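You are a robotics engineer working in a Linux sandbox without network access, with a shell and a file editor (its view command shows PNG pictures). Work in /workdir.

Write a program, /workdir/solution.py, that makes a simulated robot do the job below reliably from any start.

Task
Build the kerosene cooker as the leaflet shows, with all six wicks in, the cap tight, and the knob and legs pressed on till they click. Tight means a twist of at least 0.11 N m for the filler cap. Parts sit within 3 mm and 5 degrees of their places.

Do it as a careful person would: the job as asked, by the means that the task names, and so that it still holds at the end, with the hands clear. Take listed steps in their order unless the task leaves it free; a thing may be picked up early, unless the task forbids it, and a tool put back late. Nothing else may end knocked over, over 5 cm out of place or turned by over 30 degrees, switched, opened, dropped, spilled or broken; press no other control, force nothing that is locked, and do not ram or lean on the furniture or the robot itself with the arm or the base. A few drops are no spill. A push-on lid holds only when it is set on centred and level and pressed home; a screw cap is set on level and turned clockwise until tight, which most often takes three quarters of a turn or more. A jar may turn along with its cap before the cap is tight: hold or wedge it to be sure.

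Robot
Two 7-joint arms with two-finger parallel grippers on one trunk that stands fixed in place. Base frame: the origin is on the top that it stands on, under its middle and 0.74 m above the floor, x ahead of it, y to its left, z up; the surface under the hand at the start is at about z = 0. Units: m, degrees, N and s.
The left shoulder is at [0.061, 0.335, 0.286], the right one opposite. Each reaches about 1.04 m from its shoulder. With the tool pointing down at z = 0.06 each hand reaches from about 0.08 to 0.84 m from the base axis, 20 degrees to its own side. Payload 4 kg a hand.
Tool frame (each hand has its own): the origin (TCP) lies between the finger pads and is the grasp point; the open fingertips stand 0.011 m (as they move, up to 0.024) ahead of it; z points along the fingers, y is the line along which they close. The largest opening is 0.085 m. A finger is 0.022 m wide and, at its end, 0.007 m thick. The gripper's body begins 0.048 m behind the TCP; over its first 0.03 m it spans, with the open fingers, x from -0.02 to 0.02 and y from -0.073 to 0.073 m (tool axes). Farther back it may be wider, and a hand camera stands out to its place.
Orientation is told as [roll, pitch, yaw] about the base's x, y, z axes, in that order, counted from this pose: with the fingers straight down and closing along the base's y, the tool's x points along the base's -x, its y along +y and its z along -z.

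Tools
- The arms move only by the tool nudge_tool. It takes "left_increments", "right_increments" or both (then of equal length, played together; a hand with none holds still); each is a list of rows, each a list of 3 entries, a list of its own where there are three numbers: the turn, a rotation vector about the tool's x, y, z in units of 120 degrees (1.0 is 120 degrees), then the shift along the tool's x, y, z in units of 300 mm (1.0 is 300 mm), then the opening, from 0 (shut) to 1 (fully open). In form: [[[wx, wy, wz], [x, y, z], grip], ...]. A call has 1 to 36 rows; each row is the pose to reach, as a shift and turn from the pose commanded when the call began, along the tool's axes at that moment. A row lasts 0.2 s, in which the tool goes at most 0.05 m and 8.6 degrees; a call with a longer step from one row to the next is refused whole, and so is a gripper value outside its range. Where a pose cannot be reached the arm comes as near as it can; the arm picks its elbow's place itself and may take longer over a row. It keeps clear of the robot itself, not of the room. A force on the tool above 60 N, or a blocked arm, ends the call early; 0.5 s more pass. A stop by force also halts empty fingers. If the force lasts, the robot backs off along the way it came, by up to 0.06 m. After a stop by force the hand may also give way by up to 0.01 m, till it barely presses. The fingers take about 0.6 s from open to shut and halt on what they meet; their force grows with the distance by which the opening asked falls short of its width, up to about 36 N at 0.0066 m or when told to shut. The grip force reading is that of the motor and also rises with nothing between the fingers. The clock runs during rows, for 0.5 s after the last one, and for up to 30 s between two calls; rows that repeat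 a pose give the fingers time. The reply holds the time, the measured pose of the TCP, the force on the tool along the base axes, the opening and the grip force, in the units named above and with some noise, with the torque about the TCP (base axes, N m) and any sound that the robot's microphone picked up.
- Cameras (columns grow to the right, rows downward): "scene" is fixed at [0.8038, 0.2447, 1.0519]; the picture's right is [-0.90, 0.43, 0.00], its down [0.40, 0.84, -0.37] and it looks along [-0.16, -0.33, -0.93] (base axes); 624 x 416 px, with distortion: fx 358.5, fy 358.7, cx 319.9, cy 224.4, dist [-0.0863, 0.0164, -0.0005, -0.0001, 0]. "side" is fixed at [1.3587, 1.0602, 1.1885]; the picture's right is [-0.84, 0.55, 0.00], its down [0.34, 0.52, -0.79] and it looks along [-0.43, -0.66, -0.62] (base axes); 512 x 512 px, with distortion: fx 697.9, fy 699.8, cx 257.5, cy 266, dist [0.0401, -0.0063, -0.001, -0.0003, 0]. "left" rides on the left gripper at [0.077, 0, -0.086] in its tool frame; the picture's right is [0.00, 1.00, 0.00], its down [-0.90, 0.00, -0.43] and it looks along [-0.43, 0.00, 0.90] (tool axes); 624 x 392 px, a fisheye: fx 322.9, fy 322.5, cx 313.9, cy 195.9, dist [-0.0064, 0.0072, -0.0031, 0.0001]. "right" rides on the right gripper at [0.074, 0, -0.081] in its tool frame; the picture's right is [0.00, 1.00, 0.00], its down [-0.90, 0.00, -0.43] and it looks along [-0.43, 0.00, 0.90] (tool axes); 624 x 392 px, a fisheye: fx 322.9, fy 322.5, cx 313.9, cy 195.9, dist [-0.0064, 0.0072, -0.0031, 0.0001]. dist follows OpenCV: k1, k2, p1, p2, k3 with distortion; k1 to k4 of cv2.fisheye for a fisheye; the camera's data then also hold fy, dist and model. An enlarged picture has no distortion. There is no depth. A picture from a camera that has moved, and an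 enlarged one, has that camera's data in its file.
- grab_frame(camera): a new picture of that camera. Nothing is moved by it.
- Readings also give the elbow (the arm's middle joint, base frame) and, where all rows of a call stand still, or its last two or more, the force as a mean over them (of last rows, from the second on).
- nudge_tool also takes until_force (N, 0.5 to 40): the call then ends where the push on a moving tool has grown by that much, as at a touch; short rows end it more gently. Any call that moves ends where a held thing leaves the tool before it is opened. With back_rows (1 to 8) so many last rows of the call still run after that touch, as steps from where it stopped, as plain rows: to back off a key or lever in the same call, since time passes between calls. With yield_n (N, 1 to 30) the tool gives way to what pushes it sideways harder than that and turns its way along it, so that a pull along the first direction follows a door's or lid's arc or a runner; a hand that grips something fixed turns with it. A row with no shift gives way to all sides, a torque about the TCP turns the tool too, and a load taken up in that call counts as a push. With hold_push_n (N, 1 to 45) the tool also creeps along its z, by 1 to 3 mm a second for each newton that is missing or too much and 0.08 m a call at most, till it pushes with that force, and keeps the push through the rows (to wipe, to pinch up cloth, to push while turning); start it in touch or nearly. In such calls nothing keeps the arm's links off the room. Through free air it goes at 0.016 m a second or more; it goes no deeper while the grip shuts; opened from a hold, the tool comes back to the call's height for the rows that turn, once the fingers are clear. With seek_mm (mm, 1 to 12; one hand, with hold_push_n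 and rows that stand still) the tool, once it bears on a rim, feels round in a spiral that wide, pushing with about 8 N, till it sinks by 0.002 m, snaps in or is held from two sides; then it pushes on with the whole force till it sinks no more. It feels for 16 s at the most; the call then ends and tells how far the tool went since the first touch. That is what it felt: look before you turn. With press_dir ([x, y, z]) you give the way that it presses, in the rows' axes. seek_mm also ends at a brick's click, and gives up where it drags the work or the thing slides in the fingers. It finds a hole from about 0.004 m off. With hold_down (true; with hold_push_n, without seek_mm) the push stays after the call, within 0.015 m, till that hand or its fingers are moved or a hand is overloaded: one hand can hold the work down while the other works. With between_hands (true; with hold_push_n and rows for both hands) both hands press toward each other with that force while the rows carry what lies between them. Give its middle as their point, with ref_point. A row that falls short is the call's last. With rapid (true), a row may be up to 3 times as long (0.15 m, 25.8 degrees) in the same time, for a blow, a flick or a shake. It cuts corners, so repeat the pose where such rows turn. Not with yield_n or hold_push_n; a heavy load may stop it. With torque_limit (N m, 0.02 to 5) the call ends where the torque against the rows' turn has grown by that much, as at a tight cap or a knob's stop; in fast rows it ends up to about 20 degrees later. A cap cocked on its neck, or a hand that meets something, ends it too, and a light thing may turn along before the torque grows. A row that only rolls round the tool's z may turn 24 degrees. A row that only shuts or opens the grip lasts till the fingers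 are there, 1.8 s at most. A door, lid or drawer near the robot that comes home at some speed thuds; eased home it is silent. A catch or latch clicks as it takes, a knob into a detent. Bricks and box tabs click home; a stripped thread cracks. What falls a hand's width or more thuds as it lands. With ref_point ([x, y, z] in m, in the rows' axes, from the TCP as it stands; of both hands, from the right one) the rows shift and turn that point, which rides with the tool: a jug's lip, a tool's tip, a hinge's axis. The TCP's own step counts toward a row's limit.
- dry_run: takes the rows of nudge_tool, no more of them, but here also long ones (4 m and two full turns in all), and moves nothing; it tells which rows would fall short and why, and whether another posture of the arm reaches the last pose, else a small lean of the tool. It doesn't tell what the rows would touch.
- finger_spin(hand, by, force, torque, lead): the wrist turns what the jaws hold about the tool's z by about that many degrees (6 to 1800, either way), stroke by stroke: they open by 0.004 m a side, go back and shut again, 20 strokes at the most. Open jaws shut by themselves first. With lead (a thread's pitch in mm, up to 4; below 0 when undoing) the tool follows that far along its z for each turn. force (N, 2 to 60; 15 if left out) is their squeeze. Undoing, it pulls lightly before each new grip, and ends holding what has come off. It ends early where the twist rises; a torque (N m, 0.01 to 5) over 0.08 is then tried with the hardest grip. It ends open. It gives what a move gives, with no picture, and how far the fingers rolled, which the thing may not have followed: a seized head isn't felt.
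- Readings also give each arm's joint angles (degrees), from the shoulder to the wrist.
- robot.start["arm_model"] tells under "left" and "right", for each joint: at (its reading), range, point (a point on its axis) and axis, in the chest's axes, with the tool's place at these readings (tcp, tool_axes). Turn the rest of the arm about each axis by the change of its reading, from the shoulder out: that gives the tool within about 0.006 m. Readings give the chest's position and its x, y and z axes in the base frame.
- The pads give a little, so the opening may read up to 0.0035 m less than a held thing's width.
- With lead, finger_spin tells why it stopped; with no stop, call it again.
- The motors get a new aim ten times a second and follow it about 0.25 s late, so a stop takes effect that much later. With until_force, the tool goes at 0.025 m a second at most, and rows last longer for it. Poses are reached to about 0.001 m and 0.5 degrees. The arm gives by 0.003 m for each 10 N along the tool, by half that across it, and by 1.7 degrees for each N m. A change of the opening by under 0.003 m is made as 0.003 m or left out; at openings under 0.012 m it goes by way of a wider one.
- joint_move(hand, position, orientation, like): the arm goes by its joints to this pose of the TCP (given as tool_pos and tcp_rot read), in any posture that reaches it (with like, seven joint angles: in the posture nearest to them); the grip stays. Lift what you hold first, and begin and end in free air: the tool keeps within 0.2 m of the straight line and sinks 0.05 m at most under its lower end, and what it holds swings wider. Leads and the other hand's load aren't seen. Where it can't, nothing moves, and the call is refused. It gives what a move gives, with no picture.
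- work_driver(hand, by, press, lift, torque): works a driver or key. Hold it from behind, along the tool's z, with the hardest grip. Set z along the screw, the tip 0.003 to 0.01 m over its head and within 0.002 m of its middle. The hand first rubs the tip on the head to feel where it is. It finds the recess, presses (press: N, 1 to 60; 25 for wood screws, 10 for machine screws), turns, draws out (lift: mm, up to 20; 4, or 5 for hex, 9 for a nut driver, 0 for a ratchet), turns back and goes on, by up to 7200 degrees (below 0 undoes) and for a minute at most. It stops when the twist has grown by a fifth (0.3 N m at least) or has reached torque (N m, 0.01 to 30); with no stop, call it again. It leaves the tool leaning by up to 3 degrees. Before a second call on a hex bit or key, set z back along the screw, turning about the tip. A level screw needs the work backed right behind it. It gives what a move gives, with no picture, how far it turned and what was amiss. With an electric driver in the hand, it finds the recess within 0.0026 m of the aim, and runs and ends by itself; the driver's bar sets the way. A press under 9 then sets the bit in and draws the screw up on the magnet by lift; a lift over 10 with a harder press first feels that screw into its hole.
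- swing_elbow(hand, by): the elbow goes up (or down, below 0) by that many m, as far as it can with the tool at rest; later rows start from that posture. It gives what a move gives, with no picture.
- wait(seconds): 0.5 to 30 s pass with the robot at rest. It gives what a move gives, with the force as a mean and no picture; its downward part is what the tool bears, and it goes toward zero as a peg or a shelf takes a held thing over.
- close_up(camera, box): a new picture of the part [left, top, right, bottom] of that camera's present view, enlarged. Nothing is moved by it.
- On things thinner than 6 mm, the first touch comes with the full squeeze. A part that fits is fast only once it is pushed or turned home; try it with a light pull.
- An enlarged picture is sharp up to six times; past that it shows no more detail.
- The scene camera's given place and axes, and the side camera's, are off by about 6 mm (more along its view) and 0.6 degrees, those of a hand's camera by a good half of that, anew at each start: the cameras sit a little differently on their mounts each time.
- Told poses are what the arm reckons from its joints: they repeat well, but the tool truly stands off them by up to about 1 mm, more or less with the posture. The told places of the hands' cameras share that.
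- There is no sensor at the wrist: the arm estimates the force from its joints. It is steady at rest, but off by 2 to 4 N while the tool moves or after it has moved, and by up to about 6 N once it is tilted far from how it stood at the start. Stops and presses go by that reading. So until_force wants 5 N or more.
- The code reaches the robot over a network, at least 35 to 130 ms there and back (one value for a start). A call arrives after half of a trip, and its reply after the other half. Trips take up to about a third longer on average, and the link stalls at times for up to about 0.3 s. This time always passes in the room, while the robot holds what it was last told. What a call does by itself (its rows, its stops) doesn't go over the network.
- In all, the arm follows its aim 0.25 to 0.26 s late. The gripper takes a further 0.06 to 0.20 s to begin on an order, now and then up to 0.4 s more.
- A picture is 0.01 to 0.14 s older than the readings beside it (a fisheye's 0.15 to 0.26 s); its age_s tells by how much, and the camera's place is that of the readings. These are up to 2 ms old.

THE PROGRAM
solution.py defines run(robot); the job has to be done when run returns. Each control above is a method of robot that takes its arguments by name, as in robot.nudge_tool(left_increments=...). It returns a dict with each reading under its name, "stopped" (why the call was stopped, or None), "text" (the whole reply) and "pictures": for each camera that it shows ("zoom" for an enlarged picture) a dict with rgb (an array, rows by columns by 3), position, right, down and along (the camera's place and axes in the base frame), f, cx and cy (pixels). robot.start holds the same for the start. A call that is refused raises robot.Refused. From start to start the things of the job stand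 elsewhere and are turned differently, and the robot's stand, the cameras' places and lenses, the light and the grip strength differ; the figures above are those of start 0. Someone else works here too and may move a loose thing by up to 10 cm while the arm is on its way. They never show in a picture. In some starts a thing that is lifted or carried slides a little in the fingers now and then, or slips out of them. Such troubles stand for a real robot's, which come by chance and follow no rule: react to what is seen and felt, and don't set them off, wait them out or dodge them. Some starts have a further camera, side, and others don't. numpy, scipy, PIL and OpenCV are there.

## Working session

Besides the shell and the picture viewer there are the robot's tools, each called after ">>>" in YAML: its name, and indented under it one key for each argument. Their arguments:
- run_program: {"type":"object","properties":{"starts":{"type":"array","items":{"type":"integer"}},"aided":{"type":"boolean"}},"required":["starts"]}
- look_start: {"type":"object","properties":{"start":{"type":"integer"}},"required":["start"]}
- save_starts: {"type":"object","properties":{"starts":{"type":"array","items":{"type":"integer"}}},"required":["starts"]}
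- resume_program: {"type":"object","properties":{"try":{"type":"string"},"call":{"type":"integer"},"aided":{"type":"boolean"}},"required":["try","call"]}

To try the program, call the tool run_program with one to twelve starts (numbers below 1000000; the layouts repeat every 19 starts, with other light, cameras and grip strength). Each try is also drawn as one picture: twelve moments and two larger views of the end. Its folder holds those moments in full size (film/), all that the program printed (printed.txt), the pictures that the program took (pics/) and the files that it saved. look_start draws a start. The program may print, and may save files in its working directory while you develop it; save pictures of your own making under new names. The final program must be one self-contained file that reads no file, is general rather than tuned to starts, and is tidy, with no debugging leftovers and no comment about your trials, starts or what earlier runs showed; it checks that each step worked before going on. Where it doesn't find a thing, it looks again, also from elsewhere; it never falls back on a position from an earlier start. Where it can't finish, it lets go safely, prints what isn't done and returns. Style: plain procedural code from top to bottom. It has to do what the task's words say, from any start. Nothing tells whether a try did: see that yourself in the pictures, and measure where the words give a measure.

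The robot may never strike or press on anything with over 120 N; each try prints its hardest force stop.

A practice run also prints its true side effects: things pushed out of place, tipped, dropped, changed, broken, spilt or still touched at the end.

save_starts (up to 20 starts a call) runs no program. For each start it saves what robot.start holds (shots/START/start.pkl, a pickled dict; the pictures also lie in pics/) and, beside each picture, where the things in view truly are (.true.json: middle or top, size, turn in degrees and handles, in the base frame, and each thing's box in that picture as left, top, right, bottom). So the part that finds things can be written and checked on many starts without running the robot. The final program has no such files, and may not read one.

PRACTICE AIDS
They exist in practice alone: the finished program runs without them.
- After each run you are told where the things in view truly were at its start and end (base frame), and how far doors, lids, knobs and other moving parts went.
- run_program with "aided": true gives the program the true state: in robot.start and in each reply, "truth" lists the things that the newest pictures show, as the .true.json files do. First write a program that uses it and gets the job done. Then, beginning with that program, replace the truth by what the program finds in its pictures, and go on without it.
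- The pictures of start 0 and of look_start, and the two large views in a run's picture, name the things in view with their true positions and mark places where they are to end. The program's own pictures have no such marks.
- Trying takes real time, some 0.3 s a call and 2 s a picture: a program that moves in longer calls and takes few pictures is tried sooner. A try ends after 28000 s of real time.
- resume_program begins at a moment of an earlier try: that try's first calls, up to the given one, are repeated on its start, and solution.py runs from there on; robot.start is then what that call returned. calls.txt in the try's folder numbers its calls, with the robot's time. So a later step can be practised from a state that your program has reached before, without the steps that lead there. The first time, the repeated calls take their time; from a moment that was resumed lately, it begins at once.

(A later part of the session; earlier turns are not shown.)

>>> run_program:
  starts: [76,78,79,80,81,82,83,85,86,92,93,111]

```text
start 76: the program ran to its end; ended at 707 s after 284 calls; force stops 0; side effects: none; picture: runs/031_start76/film.png
truly, at the start (base frame, m): cooker tank middle [0.609, -0.059, 0.044], turned -110.0 degrees; wick middle [0.664, 0.151, 0.029], turned 86.0 degrees; wick middle [0.667, 0.191, 0.029], turned 86.0 degrees; wick middle [0.67, 0.231, 0.029], turned 86.0 degrees; wick middle [0.673, 0.271, 0.029], turned 86.0 degrees; wick middle [0.676, 0.311, 0.029], turned 86.0 degrees; wick middle [0.678, 0.351, 0.029], turned 86.0 degrees; small flame sleeve middle [0.668, -0.494, 0.042], turned 123.0 degrees; wide flame sleeve middle [0.556, -0.289, 0.047], turned 89.0 degrees; heat shield middle [0.548, -0.475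, 0.059], turned 78.0 degrees; flame spreader middle [0.672, -0.368, 0.022], turned 89.0 degrees; pan ring middle [0.487, 0.218, 0.023], turned 174.0 degrees; filler cap middle [0.673, -0.254, 0.018], turned -152.0 degrees; wick knob middle [0.593, 0.34, 0.018], turned -119.0 degrees; cooker leg middle [0.448, -0.438, 0.07], turned 89.0 degrees; cooker leg middle [0.449, -0.368, 0.07], turned 89.0 degrees
truly, at the end (base frame, m): cooker tank middle [0.603, -0.061, 0.044], turned -108.0 degrees; wick middle [0.57, -0.067, 0.087], turned 65.0 degrees; wick middle [0.593, -0.093, 0.087], turned 67.0 degrees; wick middle [0.625, -0.087, 0.087], turned 53.0 degrees; wick middle [0.636, -0.054, 0.087], turned 52.0 degrees; wick middle [0.613, -0.029, 0.087], turned 59.0 degrees; wick middle [0.581, -0.035, 0.087], turned 67.0 degrees; small flame sleeve middle [0.603, -0.061, 0.1], turned 125.0 degrees; wide flame sleeve middle [0.603, -0.061, 0.099], turned -180.0 degrees; heat shield middle [0.602, -0.06, 0.105], turned 134.0 degrees; flame spreader middle [0.602, -0.061, 0.138], turned 130.0 degrees; pan ring middle [0.596, -0.068, 0.177], turned 132.0 degrees; filler cap middle [0.523, -0.034, 0.066], turned -127.0 degrees; wick knob middle [0.62, -0.144, 0.07], turned -171.0 degrees; cooker leg middle [0.539, -0.117, 0.116], turned 146.0 degrees; cooker leg middle [0.683, -0.088, 0.116], turned 25.0 degrees
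the cooker is built

start 78: the program ran to its end; ended at 454 s after 138 calls; force stops 0; side effects: none; picture: runs/031_start78/film.png
truly, at the start (base frame, m): cooker tank middle [0.506, -0.003, 0.044], turned 93.0 degrees; wick middle [0.663, 0.175, 0.029], turned 91.0 degrees; wick middle [0.662, 0.215, 0.029], turned 91.0 degrees; wick middle [0.661, 0.255, 0.029], turned 91.0 degrees; wick middle [0.66, 0.295, 0.029], turned 91.0 degrees; wick middle [0.659, 0.335, 0.029], turned 91.0 degrees; wick middle [0.658, 0.375, 0.029], turned 91.0 degrees; small flame sleeve middle [0.699, -0.454, 0.038], turned -45.0 degrees; wide flame sleeve middle [0.557, -0.189, 0.047], turned 83.0 degrees; heat shield middle [0.534, -0.397, 0.059], turned -89.0 degrees; flame spreader middle [0.65, -0.359, 0.022], turned 64.0 degrees; pan ring middle [0.507, 0.251, 0.023], turned 91.0 degrees; filler cap middle [0.399, -0.262, 0.014], turned -132.0 degrees; wick knob middle [0.474, 0.435, 0.011], turned 0.0 degrees; cooker leg middle [0.438, -0.377, 0.07], turned 89.0 degrees; cooker leg middle [0.439, -0.307, 0.07], turned 89.0 degrees
truly, at the end (base frame, m): cooker tank middle [0.454, -0.026, 0.044], turned 96.0 degrees; wick middle [0.663, 0.175, 0.029], turned 91.0 degrees; wick middle [0.662, 0.215, 0.029], turned 91.0 degrees; wick middle [0.661, 0.255, 0.029], turned 91.0 degrees; wick middle [0.66, 0.295, 0.029], turned 91.0 degrees; wick middle [0.659, 0.335, 0.029], turned 91.0 degrees; wick middle [0.658, 0.375, 0.029], turned 91.0 degrees; small flame sleeve middle [0.699, -0.454, 0.038], turned -45.0 degrees; wide flame sleeve middle [0.557, -0.189, 0.047], turned 83.0 degrees; heat shield middle [0.534, -0.397, 0.059], turned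 -89.0 degrees; flame spreader middle [0.65, -0.359, 0.022], turned 64.0 degrees; pan ring middle [0.507, 0.251, 0.023], turned 91.0 degrees; filler cap middle [0.399, -0.262, 0.014], turned -132.0 degrees; wick knob middle [0.404, 0.043, 0.07], turned 95.0 degrees; cooker leg middle [0.438, -0.377, 0.07], turned 89.0 degrees; cooker leg middle [0.439, -0.307, 0.07], turned 89.0 degrees
the tank does not show clearly
the knob has been set down anew
the cap lies otherwise than planned
the cap is not where it was
stopped: the cap is nowhere to be seen; not done: cap, wick 1, wick 2, wick 3, wick 4, wick 5, wick 6, small sleeve, wide sleeve, spreader, shield, leg 1, leg 2, leg 3, ring

start 79: the program ran to its end; ended at 693 s after 279 calls; force stops 0; side effects: none; picture: runs/031_start79/film.png
truly, at the start (base frame, m): cooker tank middle [0.528, -0.078, 0.044], turned 92.0 degrees; wick middle [0.695, 0.144, 0.029], turned 87.0 degrees; wick middle [0.697, 0.184, 0.029], turned 87.0 degrees; wick middle [0.699, 0.224, 0.029], turned 87.0 degrees; wick middle [0.701, 0.264, 0.029], turned 87.0 degrees; wick middle [0.703, 0.304, 0.029], turned 87.0 degrees; wick middle [0.705, 0.344, 0.029], turned 87.0 degrees; small flame sleeve middle [0.66, -0.417, 0.042], turned 12.0 degrees; wide flame sleeve middle [0.552, -0.268, 0.047], turned 90.0 degrees; heat shield middle [0.546, -0.416, 0.059], turned 90.0 degrees; flame spreader middle [0.701, -0.332, 0.022], turned -77.0 degrees; pan ring middle [0.565, 0.197, 0.023], turned 113.0 degrees; filler cap middle [0.7, -0.263, 0.018], turned -111.0 degrees; wick knob middle [0.669, 0.368, 0.018], turned -150.0 degrees; cooker leg middle [0.446, -0.419, 0.07], turned 90.0 degrees; cooker leg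 middle [0.446, -0.349, 0.07], turned 90.0 degrees
truly, at the end (base frame, m): cooker tank middle [0.526, -0.077, 0.044], turned 93.0 degrees; wick middle [0.557, -0.093, 0.087], turned 76.0 degrees; wick middle [0.529, -0.111, 0.087], turned 89.0 degrees; wick middle [0.498, -0.096, 0.087], turned 76.0 degrees; wick middle [0.495, -0.062, 0.087], turned 76.0 degrees; wick middle [0.524, -0.043, 0.087], turned 76.0 degrees; wick middle [0.554, -0.059, 0.087], turned 75.0 degrees; small flame sleeve middle [0.527, -0.078, 0.1], turned 74.0 degrees; wide flame sleeve middle [0.526, -0.077, 0.099], turned 95.0 degrees; heat shield middle [0.526, -0.078, 0.105], turned 153.0 degrees; flame spreader middle [0.526, -0.078, 0.138], turned -39.0 degrees; pan ring middle [0.517, -0.078, 0.177], turned 93.0 degrees; filler cap middle [0.61, -0.072, 0.066], turned -88.0 degrees; wick knob middle [0.479, -0.006, 0.07], turned 145.0 degrees; cooker leg middle [0.573, -0.148, 0.116], turned 64.0 degrees; cooker leg middle [0.441, -0.082, 0.116], turned 154.0 degrees
the cooker is built

start 80: the program ran to its end; ended at 895 s after 259 calls; force stops 0; side effects: none; picture: runs/031_start80/film.png
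truly, at the start (base frame, m): cooker tank middle [0.521, -0.001, 0.044], turned -88.0 degrees; wick middle [0.66, 0.193, 0.029], turned 95.0 degrees; wick middle [0.657, 0.233, 0.029], turned 95.0 degrees; wick middle [0.654, 0.273, 0.029], turned 95.0 degrees; wick middle [0.651, 0.313, 0.029], turned 95.0 degrees; wick middle [0.648, 0.353, 0.029], turned 95.0 degrees; wick middle [0.644, 0.393, 0.029], turned 95.0 degrees; small flame sleeve middle [0.593, -0.454, 0.039], turned -111.0 degrees; wide flame sleeve middle [0.572, -0.189, 0.047], turned 160.0 degrees; heat shield middle [0.477, -0.422, 0.059], turned -173.0 degrees; flame spreader middle [0.641, -0.3, 0.022], turned 8.0 degrees; pan ring middle [0.477, 0.399, 0.023], turned -46.0 degrees; filler cap middle [0.669, -0.218, 0.014], turned 155.0 degrees; wick knob middle [0.642, 0.161, 0.018], turned 17.0 degrees; cooker leg middle [0.392, -0.37, 0.07], turned 90.0 degrees; cooker leg middle [0.392, -0.3, 0.07], turned 90.0 degrees
truly, at the end (base frame, m): cooker tank middle [0.519, 0.001, 0.044], turned -90.0 degrees; wick middle [0.49, 0.017, 0.087], turned 79.0 degrees; wick middle [0.519, 0.034, 0.087], turned 65.0 degrees; wick middle [0.549, 0.017, 0.087], turned 65.0 degrees; wick middle [0.549, -0.017, 0.087], turned 65.0 degrees; wick middle [0.519, -0.034, 0.087], turned 65.0 degrees; wick middle [0.489, -0.017, 0.087], turned 37.0 degrees; small flame sleeve middle [0.593, -0.454, 0.039], turned -111.0 degrees; wide flame sleeve middle [0.572, -0.189, 0.047], turned 160.0 degrees; heat shield middle [0.477, -0.422, 0.059], turned -173.0 degrees; flame spreader middle [0.641, -0.3, 0.022], turned 8.0 degrees; pan ring middle [0.477, 0.399, 0.023], turned -46.0 degrees; filler cap middle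 [0.435, 0.001, 0.066], turned -125.0 degrees; wick knob middle [0.562, -0.073, 0.07], turned -25.0 degrees; cooker leg middle [0.392, -0.37, 0.07], turned 90.0 degrees; cooker leg middle [0.392, -0.3, 0.07], turned 90.0 degrees
the cap has been set down anew
stopped: the small sleeve is nowhere to be seen; not done: small sleeve, wide sleeve, spreader, shield, leg 1, leg 2, leg 3, ring

start 81: the program ran to its end; ended at 669 s after 277 calls; force stops 0; side effects: none; picture: runs/031_start81/film.png
truly, at the start (base frame, m): cooker tank middle [0.528, -0.06, 0.044], turned 92.0 degrees; wick middle [0.67, 0.161, 0.029], turned 92.0 degrees; wick middle [0.669, 0.201, 0.029], turned 92.0 degrees; wick middle [0.668, 0.241, 0.029], turned 92.0 degrees; wick middle [0.667, 0.281, 0.029], turned 92.0 degrees; wick middle [0.665, 0.321, 0.029], turned 92.0 degrees; wick middle [0.664, 0.361, 0.029], turned 92.0 degrees; small flame sleeve middle [0.456, -0.217, 0.042], turned 108.0 degrees; wide flame sleeve middle [0.547, -0.274, 0.047], turned 88.0 degrees; heat shield middle [0.572, -0.473, 0.059], turned 107.0 degrees; flame spreader middle [0.717, -0.344, 0.019], turned -3.0 degrees; pan ring middle [0.503, 0.202, 0.023], turned 14.0 degrees; filler cap middle [0.692, -0.259, 0.018], turned 124.0 degrees; wick knob middle [0.457, 0.368, 0.018], turned 135.0 degrees; cooker leg middle [0.436, -0.42, 0.07], turned 88.0 degrees; cooker leg middle [0.438, -0.351, 0.07], turned 88.0 degrees
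truly, at the end (base frame, m): cooker tank middle [0.528, -0.059, 0.044], turned 92.0 degrees; wick middle [0.556, -0.041, 0.087], turned 78.0 degrees; wick middle [0.526, -0.026, 0.087], turned 79.0 degrees; wick middle [0.498, -0.044, 0.087], turned 79.0 degrees; wick middle [0.499, -0.078, 0.087], turned 79.0 degrees; wick middle [0.529, -0.094, 0.087], turned 78.0 degrees; wick middle [0.557, -0.075, 0.087], turned 79.0 degrees; small flame sleeve middle [0.528, -0.06, 0.1], turned 115.0 degrees; wide flame sleeve middle [0.528, -0.06, 0.099], turned 102.0 degrees; heat shield middle [0.529, -0.059, 0.105], turned -171.0 degrees; flame spreader middle [0.528, -0.059, 0.138], turned 6.0 degrees; pan ring middle [0.533, -0.052, 0.177], turned -28.0 degrees; filler cap middle [0.612, -0.057, 0.066], turned 143.0 degrees; wick knob middle [0.483, 0.013, 0.07], turned 63.0 degrees; cooker leg middle [0.568, 0.016, 0.116], turned 134.0 degrees; cooker leg middle [0.443, -0.062, 0.116], turned 149.0 degrees
the cooker is built

start 82: the program ran to its end; ended at 690 s after 303 calls; force stops 0; side effects: none; picture: runs/031_start82/film.png
truly, at the start (base frame, m): cooker tank middle [0.512, 0.012, 0.044], turned 92.0 degrees; wick middle [0.625, 0.18, 0.029], turned 90.0 degrees; wick middle [0.625, 0.22, 0.029], turned 90.0 degrees; wick middle [0.625, 0.26, 0.029], turned 90.0 degrees; wick middle [0.625, 0.3, 0.029], turned 90.0 degrees; wick middle [0.625, 0.34, 0.029], turned 90.0 degrees; wick middle [0.625, 0.38, 0.029], turned 90.0 degrees; small flame sleeve middle [0.666, -0.388, 0.042], turned 107.0 degrees; wide flame sleeve middle [0.479, -0.193, 0.047], turned -9.0 degrees; heat shield middle [0.504, -0.364, 0.059], turned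 91.0 degrees; flame spreader middle [0.64, -0.297, 0.022], turned 77.0 degrees; pan ring middle [0.413, 0.363, 0.023], turned -79.0 degrees; filler cap middle [0.604, -0.41, 0.018], turned 70.0 degrees; wick knob middle [0.537, 0.444, 0.012], turned 4.0 degrees; cooker leg middle [0.404, -0.369, 0.07], turned 91.0 degrees; cooker leg middle [0.402, -0.299, 0.07], turned 91.0 degrees
truly, at the end (base frame, m): cooker tank middle [0.511, 0.013, 0.044], turned 93.0 degrees; wick middle [0.54, 0.031, 0.087], turned 76.0 degrees; wick middle [0.509, 0.047, 0.087], turned 77.0 degrees; wick middle [0.481, 0.028, 0.087], turned 77.0 degrees; wick middle [0.483, -0.005, 0.087], turned 77.0 degrees; wick middle [0.513, -0.021, 0.087], turned 77.0 degrees; wick middle [0.541, -0.003, 0.087], turned 92.0 degrees; small flame sleeve middle [0.511, 0.012, 0.1], turned 112.0 degrees; wide flame sleeve middle [0.511, 0.013, 0.099], turned 1.0 degrees; heat shield middle [0.512, 0.012, 0.105], turned 165.0 degrees; flame spreader middle [0.511, 0.012, 0.138], turned 112.0 degrees; pan ring middle [0.516, 0.005, 0.177], turned -147.0 degrees; filler cap middle [0.595, 0.016, 0.066], turned 89.0 degrees; wick knob middle [0.465, 0.084, 0.07], turned -92.0 degrees; cooker leg middle [0.55, 0.088, 0.116], turned 139.0 degrees; cooker leg middle [0.426, 0.009, 0.116], turned 154.0 degrees
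the knob has been set down anew
the cooker is built

start 83: the program ran to its end; ended at 695 s after 294 calls; force stops 0; side effects: none; picture: runs/031_start83/film.png
truly, at the start (base frame, m): cooker tank middle [0.53, -0.06, 0.044], turned 90.0 degrees; wick middle [0.711, 0.146, 0.029], turned 92.0 degrees; wick middle [0.709, 0.186, 0.029], turned 92.0 degrees; wick middle [0.708, 0.226, 0.029], turned 92.0 degrees; wick middle [0.706, 0.266, 0.029], turned 92.0 degrees; wick middle [0.705, 0.306, 0.029], turned 92.0 degrees; wick middle [0.703, 0.346, 0.029], turned 92.0 degrees; small flame sleeve middle [0.695, -0.504, 0.037], turned 59.0 degrees; wide flame sleeve middle [0.567, -0.233, 0.047], turned -92.0 degrees; heat shield middle [0.514, -0.39, 0.059], turned -168.0 degrees; flame spreader middle [0.658, -0.346, 0.022], turned -98.0 degrees; pan ring middle [0.588, 0.175, 0.023], turned -101.0 degrees; filler cap middle [0.686, -0.235, 0.018], turned -149.0 degrees; wick knob middle [0.635, 0.35, 0.018], turned -168.0 degrees; cooker leg middle [0.425, -0.423, 0.07], turned 90.0 degrees; cooker leg middle [0.425, -0.353, 0.07], turned 90.0 degrees
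truly, at the end (base frame, m): cooker tank middle [0.53, -0.06, 0.044], turned 90.0 degrees; wick middle [0.559, -0.076, 0.087], turned 77.0 degrees; wick middle [0.53, -0.093, 0.087], turned 77.0 degrees; wick middle [0.501, -0.076, 0.087], turned 77.0 degrees; wick middle [0.501, -0.043, 0.087], turned 77.0 degrees; wick middle [0.53, -0.026, 0.087], turned 77.0 degrees; wick middle [0.559, -0.043, 0.087], turned 77.0 degrees; small flame sleeve middle [0.531, -0.059, 0.1], turned 107.0 degrees; wide flame sleeve middle [0.53, -0.06, 0.099], turned -70.0 degrees; heat shield middle [0.53, -0.059, 0.105], turned -97.0 degrees; flame spreader middle [0.531, -0.06, 0.138], turned -74.0 degrees; pan ring middle [0.535, -0.068, 0.177], turned -150.0 degrees; filler cap middle [0.614, -0.06, 0.066], turned -142.0 degrees; wick knob middle [0.488, 0.014, 0.07], turned 161.0 degrees; cooker leg middle [0.573, -0.133, 0.116], turned 60.0 degrees; cooker leg middle [0.445, -0.06, 0.116], turned 165.0 degrees
the spreader slipped out of the fingers
the spreader is not where it was
the cooker is built

start 85: the program ran to its end; ended at 808 s after 320 calls; force stops 0; side effects: none; picture: runs/031_start85/film.png
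truly, at the start (base frame, m): cooker tank middle [0.476, -0.005, 0.044], turned 98.0 degrees; wick middle [0.619, 0.194, 0.029], turned 83.0 degrees; wick middle [0.623, 0.234, 0.029], turned 83.0 degrees; wick middle [0.628, 0.274, 0.029], turned 83.0 degrees; wick middle [0.633, 0.314, 0.029], turned 83.0 degrees; wick middle [0.637, 0.353, 0.029], turned 83.0 degrees; wick middle [0.642, 0.393, 0.029], turned 83.0 degrees; small flame sleeve middle [0.632, -0.427, 0.042], turned -148.0 degrees; wide flame sleeve middle [0.502, -0.241, 0.047], turned 94.0 degrees; heat shield middle [0.506, -0.389, 0.059], turned 94.0 degrees; flame spreader middle [0.624, -0.261, 0.022], turned -140.0 degrees; pan ring middle [0.401, 0.392, 0.023], turned -146.0 degrees; filler cap middle [0.406, -0.133, 0.009], turned 151.0 degrees; wick knob middle [0.602, 0.428, 0.018], turned -138.0 degrees; cooker leg middle [0.406, -0.397, 0.07], turned 94.0 degrees; cooker leg middle [0.402, -0.327, 0.07], turned 94.0 degrees
truly, at the end (base frame, m): cooker tank middle [0.476, -0.005, 0.044], turned 98.0 degrees; wick middle [0.508, -0.018, 0.087], turned 76.0 degrees; wick middle [0.481, -0.039, 0.087], turned 46.0 degrees; wick middle [0.45, -0.026, 0.087], turned 46.0 degrees; wick middle [0.445, 0.008, 0.087], turned 46.0 degrees; wick middle [0.473, 0.028, 0.087], turned 46.0 degrees; wick middle [0.504, 0.015, 0.087], turned 17.0 degrees; small flame sleeve middle [0.477, -0.005, 0.1], turned -139.0 degrees; wide flame sleeve middle [0.477, -0.004, 0.099], turned 112.0 degrees; heat shield middle [0.476, -0.005, 0.105], turned 171.0 degrees; flame spreader middle [0.477, -0.005, 0.138], turned -83.0 degrees; pan ring middle [0.482, -0.012, 0.177], turned -142.0 degrees; filler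 cap middle [0.56, 0.006, 0.066], turned 96.0 degrees; wick knob middle [0.424, 0.062, 0.07], turned -177.0 degrees; cooker leg middle [0.529, -0.072, 0.116], turned 56.0 degrees; cooker leg middle [0.392, -0.016, 0.116], turned 177.0 degrees
the cap has been set down anew
the cap has been set down anew
the cooker is built

start 86: the program ran to its end; ended at 935 s after 377 calls; force stops 0; side effects: none; picture: runs/031_start86/film.png
truly, at the start (base frame, m): cooker tank middle [0.552, 0.049, 0.044], turned -8.0 degrees; wick middle [0.625, 0.23, 0.029], turned 90.0 degrees; wick middle [0.625, 0.27, 0.029], turned 90.0 degrees; wick middle [0.625, 0.31, 0.029], turned 90.0 degrees; wick middle [0.625, 0.35, 0.029], turned 90.0 degrees; wick middle [0.625, 0.39, 0.029], turned 90.0 degrees; wick middle [0.625, 0.43, 0.029], turned 90.0 degrees; small flame sleeve middle [0.603, -0.368, 0.042], turned 82.0 degrees; wide flame sleeve middle [0.512, -0.178, 0.047], turned 82.0 degrees; heat shield middle [0.485, -0.324, 0.059], turned 82.0 degrees; flame spreader middle [0.61, -0.293, 0.022], turned -176.0 degrees; pan ring middle [0.498, 0.46, 0.023], turned -161.0 degrees; filler cap middle [0.658, -0.191, 0.018], turned -137.0 degrees; wick knob middle [0.684, 0.387, 0.011], turned 88.0 degrees; cooker leg middle [0.386, -0.312, 0.07], turned 82.0 degrees; cooker leg middle [0.396, -0.243, 0.07], turned 82.0 degrees
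truly, at the end (base frame, m): cooker tank middle [0.551, 0.046, 0.044], turned -8.0 degrees; wick middle [0.529, 0.019, 0.087], turned 52.0 degrees; wick middle [0.517, 0.05, 0.087], turned 52.0 degrees; wick middle [0.537, 0.077, 0.087], turned 82.0 degrees; wick middle [0.571, 0.072, 0.087], turned 34.0 degrees; wick middle [0.584, 0.041, 0.087], turned 37.0 degrees; wick middle [0.563, 0.014, 0.087], turned 22.0 degrees; small flame sleeve middle [0.551, 0.046, 0.1], turned 152.0 degrees; wide flame sleeve middle [0.551, 0.044, 0.099], turned 69.0 degrees; heat shield middle [0.551, 0.047, 0.105], turned 123.0 degrees; flame spreader middle [0.55, 0.046, 0.138], turned -126.0 degrees; pan ring middle [0.542, 0.041, 0.177], turned 112.0 degrees; filler cap middle [0.539, -0.038, 0.066], turned -88.0 degrees; wick knob middle [0.629, 0.077, 0.07], turned 107.0 degrees; cooker leg middle [0.472, 0.014, 0.116], turned 160.0 degrees; cooker leg middle [0.562, 0.13, 0.116], turned 149.0 degrees
the knob has been set down anew
the knob has been set down anew
the wick 3 slipped out of the fingers
the wick 3 is not where it was
the wick 3 has been set down anew
the shield slipped out of the fingers
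the shield is not where it was
the cooker is built

start 92: the program ran to its end; ended at 699 s after 297 calls; force stops 0; side effects: none; picture: runs/031_start92/film.png
truly, at the start (base frame, m): cooker tank middle [0.566, -0.022, 0.044], turned -173.0 degrees; wick middle [0.62, 0.178, 0.029], turned 90.0 degrees; wick middle [0.62, 0.218, 0.029], turned 90.0 degrees; wick middle [0.62, 0.258, 0.029], turned 90.0 degrees; wick middle [0.62, 0.298, 0.029], turned 90.0 degrees; wick middle [0.62, 0.338, 0.029], turned 90.0 degrees; wick middle [0.62, 0.378, 0.029], turned 90.0 degrees; small flame sleeve middle [0.626, -0.409, 0.042], turned 94.0 degrees; wide flame sleeve middle [0.59, -0.221, 0.047], turned 4.0 degrees; heat shield middle [0.497, -0.364, 0.059], turned -83.0 degrees; flame spreader middle [0.62, -0.311, 0.022], turned 94.0 degrees; pan ring middle [0.47, 0.346, 0.023], turned -148.0 degrees; filler cap middle [0.36, -0.383, 0.014], turned -130.0 degrees; wick knob middle [0.67, 0.383, 0.009], turned -14.0 degrees; cooker leg middle [0.402, -0.398, 0.07], turned 94.0 degrees; cooker leg middle [0.397, -0.328, 0.07], turned 94.0 degrees
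truly, at the end (base frame, m): cooker tank middle [0.566, -0.022, 0.044], turned -173.0 degrees; wick middle [0.579, 0.01, 0.087], turned 67.0 degrees; wick middle [0.6, -0.018, 0.087], turned 52.0 degrees; wick middle [0.587, -0.049, 0.087], turned 36.0 degrees; wick middle [0.553, -0.053, 0.087], turned 36.0 degrees; wick middle [0.533, -0.026, 0.087], turned 36.0 degrees; wick middle [0.546, 0.006, 0.087], turned 22.0 degrees; small flame sleeve middle [0.567, -0.023, 0.1], turned 142.0 degrees; wide flame sleeve middle [0.567, -0.022, 0.099], turned 16.0 degrees; heat shield middle [0.566, -0.022, 0.105], turned -20.0 degrees; flame spreader middle [0.567, -0.022, 0.138], turned 127.0 degrees; pan ring middle [0.567, -0.032, 0.177], turned -173.0 degrees; filler cap middle [0.556, 0.062, 0.066], turned 21.0 degrees; wick knob middle [0.498, -0.073, 0.07], turned -67.0 degrees; cooker leg middle [0.634, 0.029, 0.116], turned 116.0 degrees; cooker leg middle [0.576, -0.106, 0.116], turned 40.0 degrees
the knob lies otherwise than planned
the cap has been set down anew
the cooker is built

start 93: the program ran to its end; ended at 854 s after 342 calls; force stops 0; side effects: none; picture: runs/031_start93/film.png
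truly, at the start (base frame, m): cooker tank middle [0.494, 0.045, 0.044], turned 88.0 degrees; wick middle [0.611, 0.257, 0.029], turned 87.0 degrees; wick middle [0.613, 0.297, 0.029], turned 87.0 degrees; wick middle [0.615, 0.337, 0.029], turned 87.0 degrees; wick middle [0.617, 0.377, 0.029], turned 87.0 degrees; wick middle [0.619, 0.417, 0.029], turned 87.0 degrees; wick middle [0.621, 0.457, 0.029], turned 87.0 degrees; small flame sleeve middle [0.663, -0.413, 0.025], turned -169.0 degrees; wide flame sleeve middle [0.484, -0.14, 0.047], turned -5.0 degrees; heat shield middle [0.524, -0.311, 0.059], turned 97.0 degrees; flame spreader middle [0.645, -0.209, 0.022], turned -138.0 degrees; pan ring middle [0.461, 0.345, 0.023], turned 87.0 degrees; filler cap middle [0.381, -0.074, 0.009], turned -66.0 degrees; wick knob middle [0.429, 0.47, 0.018], turned 150.0 degrees; cooker leg middle [0.425, -0.325, 0.07], turned 97.0 degrees; cooker leg middle [0.416, -0.256, 0.07], turned 97.0 degrees
truly, at the end (base frame, m): cooker tank middle [0.494, 0.041, 0.044], turned 86.0 degrees; wick middle [0.524, 0.056, 0.087], turned 85.0 degrees; wick middle [0.497, 0.075, 0.087], turned 68.0 degrees; wick middle [0.465, 0.059, 0.087], turned 68.0 degrees; wick middle [0.463, 0.026, 0.087], turned 68.0 degrees; wick middle [0.492, 0.007, 0.087], turned 83.0 degrees; wick middle [0.522, 0.023, 0.087], turned 83.0 degrees; small flame sleeve middle [0.493, 0.04, 0.1], turned 37.0 degrees; wide flame sleeve middle [0.493, 0.042, 0.099], turned 32.0 degrees; heat shield middle [0.493, 0.042, 0.105], turned 161.0 degrees; flame spreader middle [0.494, 0.041, 0.138], turned -129.0 degrees; pan ring middle [0.485, 0.042, 0.177], turned 86.0 degrees; filler cap middle [0.578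, 0.035, 0.066], turned 81.0 degrees; wick knob middle [0.456, 0.117, 0.07], turned 69.0 degrees; cooker leg middle [0.541, 0.111, 0.116], turned 78.0 degrees; cooker leg middle [0.409, 0.047, 0.116], turned 138.0 degrees
the cap has been set down anew
the cap has been set down anew
the small sleeve has been set down anew
the cooker is built

start 111: the program ran to its end; ended at 770 s after 323 calls; force stops 0; side effects: none; picture: runs/031_start111/film.png
truly, at the start (base frame, m): cooker tank middle [0.566, -0.022, 0.044], turned -173.0 degrees; wick middle [0.62, 0.178, 0.029], turned 90.0 degrees; wick middle [0.62, 0.218, 0.029], turned 90.0 degrees; wick middle [0.62, 0.258, 0.029], turned 90.0 degrees; wick middle [0.62, 0.298, 0.029], turned 90.0 degrees; wick middle [0.62, 0.338, 0.029], turned 90.0 degrees; wick middle [0.62, 0.378, 0.029], turned 90.0 degrees; small flame sleeve middle [0.626, -0.409, 0.042], turned 94.0 degrees; wide flame sleeve middle [0.59, -0.221, 0.047], turned 4.0 degrees; heat shield middle [0.497, -0.364, 0.059], turned -83.0 degrees; flame spreader middle [0.62, -0.311, 0.022], turned 94.0 degrees; pan ring middle [0.47, 0.346, 0.023], turned -148.0 degrees; filler cap middle [0.36, -0.383, 0.014], turned -130.0 degrees; wick knob middle [0.67, 0.383, 0.009], turned -14.0 degrees; cooker leg middle [0.402, -0.398, 0.07], turned 94.0 degrees; cooker leg middle [0.397, -0.328, 0.07], turned 94.0 degrees
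truly, at the end (base frame, m): cooker tank middle [0.562, -0.019, 0.044], turned -171.0 degrees; wick middle [0.542, 0.007, 0.087], turned 66.0 degrees; wick middle [0.528, -0.024, 0.087], turned 54.0 degrees; wick middle [0.55, -0.05, 0.087], turned 40.0 degrees; wick middle [0.584, -0.045, 0.087], turned 38.0 degrees; wick middle [0.596, -0.014, 0.087], turned 38.0 degrees; wick middle [0.575, 0.013, 0.087], turned 24.0 degrees; small flame sleeve middle [0.563, -0.019, 0.1], turned 127.0 degrees; wide flame sleeve middle [0.562, -0.02, 0.099], turned 37.0 degrees; heat shield middle [0.563, -0.019, 0.105], turned -64.0 degrees; flame spreader middle [0.563, -0.019, 0.138], turned 135.0 degrees; pan ring middle [0.564, -0.028, 0.177], turned -171.0 degrees; filler cap middle [0.55, 0.064, 0.066], turned -15.0 degrees; wick knob middle [0.496, -0.072, 0.07], turned -67.0 degrees; cooker leg middle [0.483, 0.012, 0.116], turned 103.0 degrees; cooker leg middle [0.575, -0.103, 0.116], turned 42.0 degrees
the cap has been set down anew
the spreader slipped out of the fingers
the spreader is not where it was
the shield slipped out of the fingers
the shield is not where it was
the cooker is built
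```

```bash
pkill -f 't7[12].py'; cd /workdir; cat runs/031_start78/printed.txt; echo ----; cat runs/031_start80/printed.txt; ls runs/031_start78/pics | head -80; ls runs/031_start80/pics | wc -l
```

```text
the tank does not show clearly
the knob has been set down anew
the cap lies otherwise than planned
the cap is not where it was
stopped: the cap is nowhere to be seen; not done: cap, wick 1, wick 2, wick 3, wick 4, wick 5, wick 6, small sleeve, wide sleeve, spreader, shield, leg 1, leg 2, leg 3, ring
----
the cap has been set down anew
stopped: the small sleeve is nowhere to be seen; not done: small sleeve, wide sleeve, spreader, shield, leg 1, leg 2, leg 3, ring
000_left.json
000_left.png
000_right.json
000_right.png
000_scene.json
000_scene.png
000_side.json
000_side.png
007_zoom.json
007_zoom.png
010_zoom.json
010_zoom.png
013_zoom.json
013_zoom.png
015_zoom.json
015_zoom.png
019_zoom.json
019_zoom.png
023_zoom.json
023_zoom.png
027_zoom.json
027_zoom.png
030_zoom.json
030_zoom.png
032_zoom.json
032_zoom.png
035_zoom.json
035_zoom.png
039_zoom.json
039_zoom.png
041_zoom.json
041_zoom.png
045_zoom.json
045_zoom.png
048_zoom.json
048_zoom.png
050_zoom.json
050_zoom.png
053_zoom.json
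053_zoom.png
056_zoom.json
056_zoom.png
059_zoom.json
059_zoom.png
062_zoom.json
062_zoom.png
064_zoom.json
064_zoom.png
067_zoom.json
067_zoom.png
069_zoom.json
069_zoom.png
077_zoom.json
077_zoom.png
083_zoom.json
083_zoom.png
090_zoom.json
090_zoom.png
091_zoom.json
091_zoom.png
107_zoom.json
107_zoom.png
112_zoom.json
112_zoom.png
114_zoom.json
114_zoom.png
116_zoom.json
116_zoom.png
119_zoom.json
119_zoom.png
122_zoom.json
122_zoom.png
125_zoom.json
125_zoom.png
127_zoom.json
127_zoom.png
129_zoom.json
129_zoom.png
132_zoom.json
132_zoom.png
182
```

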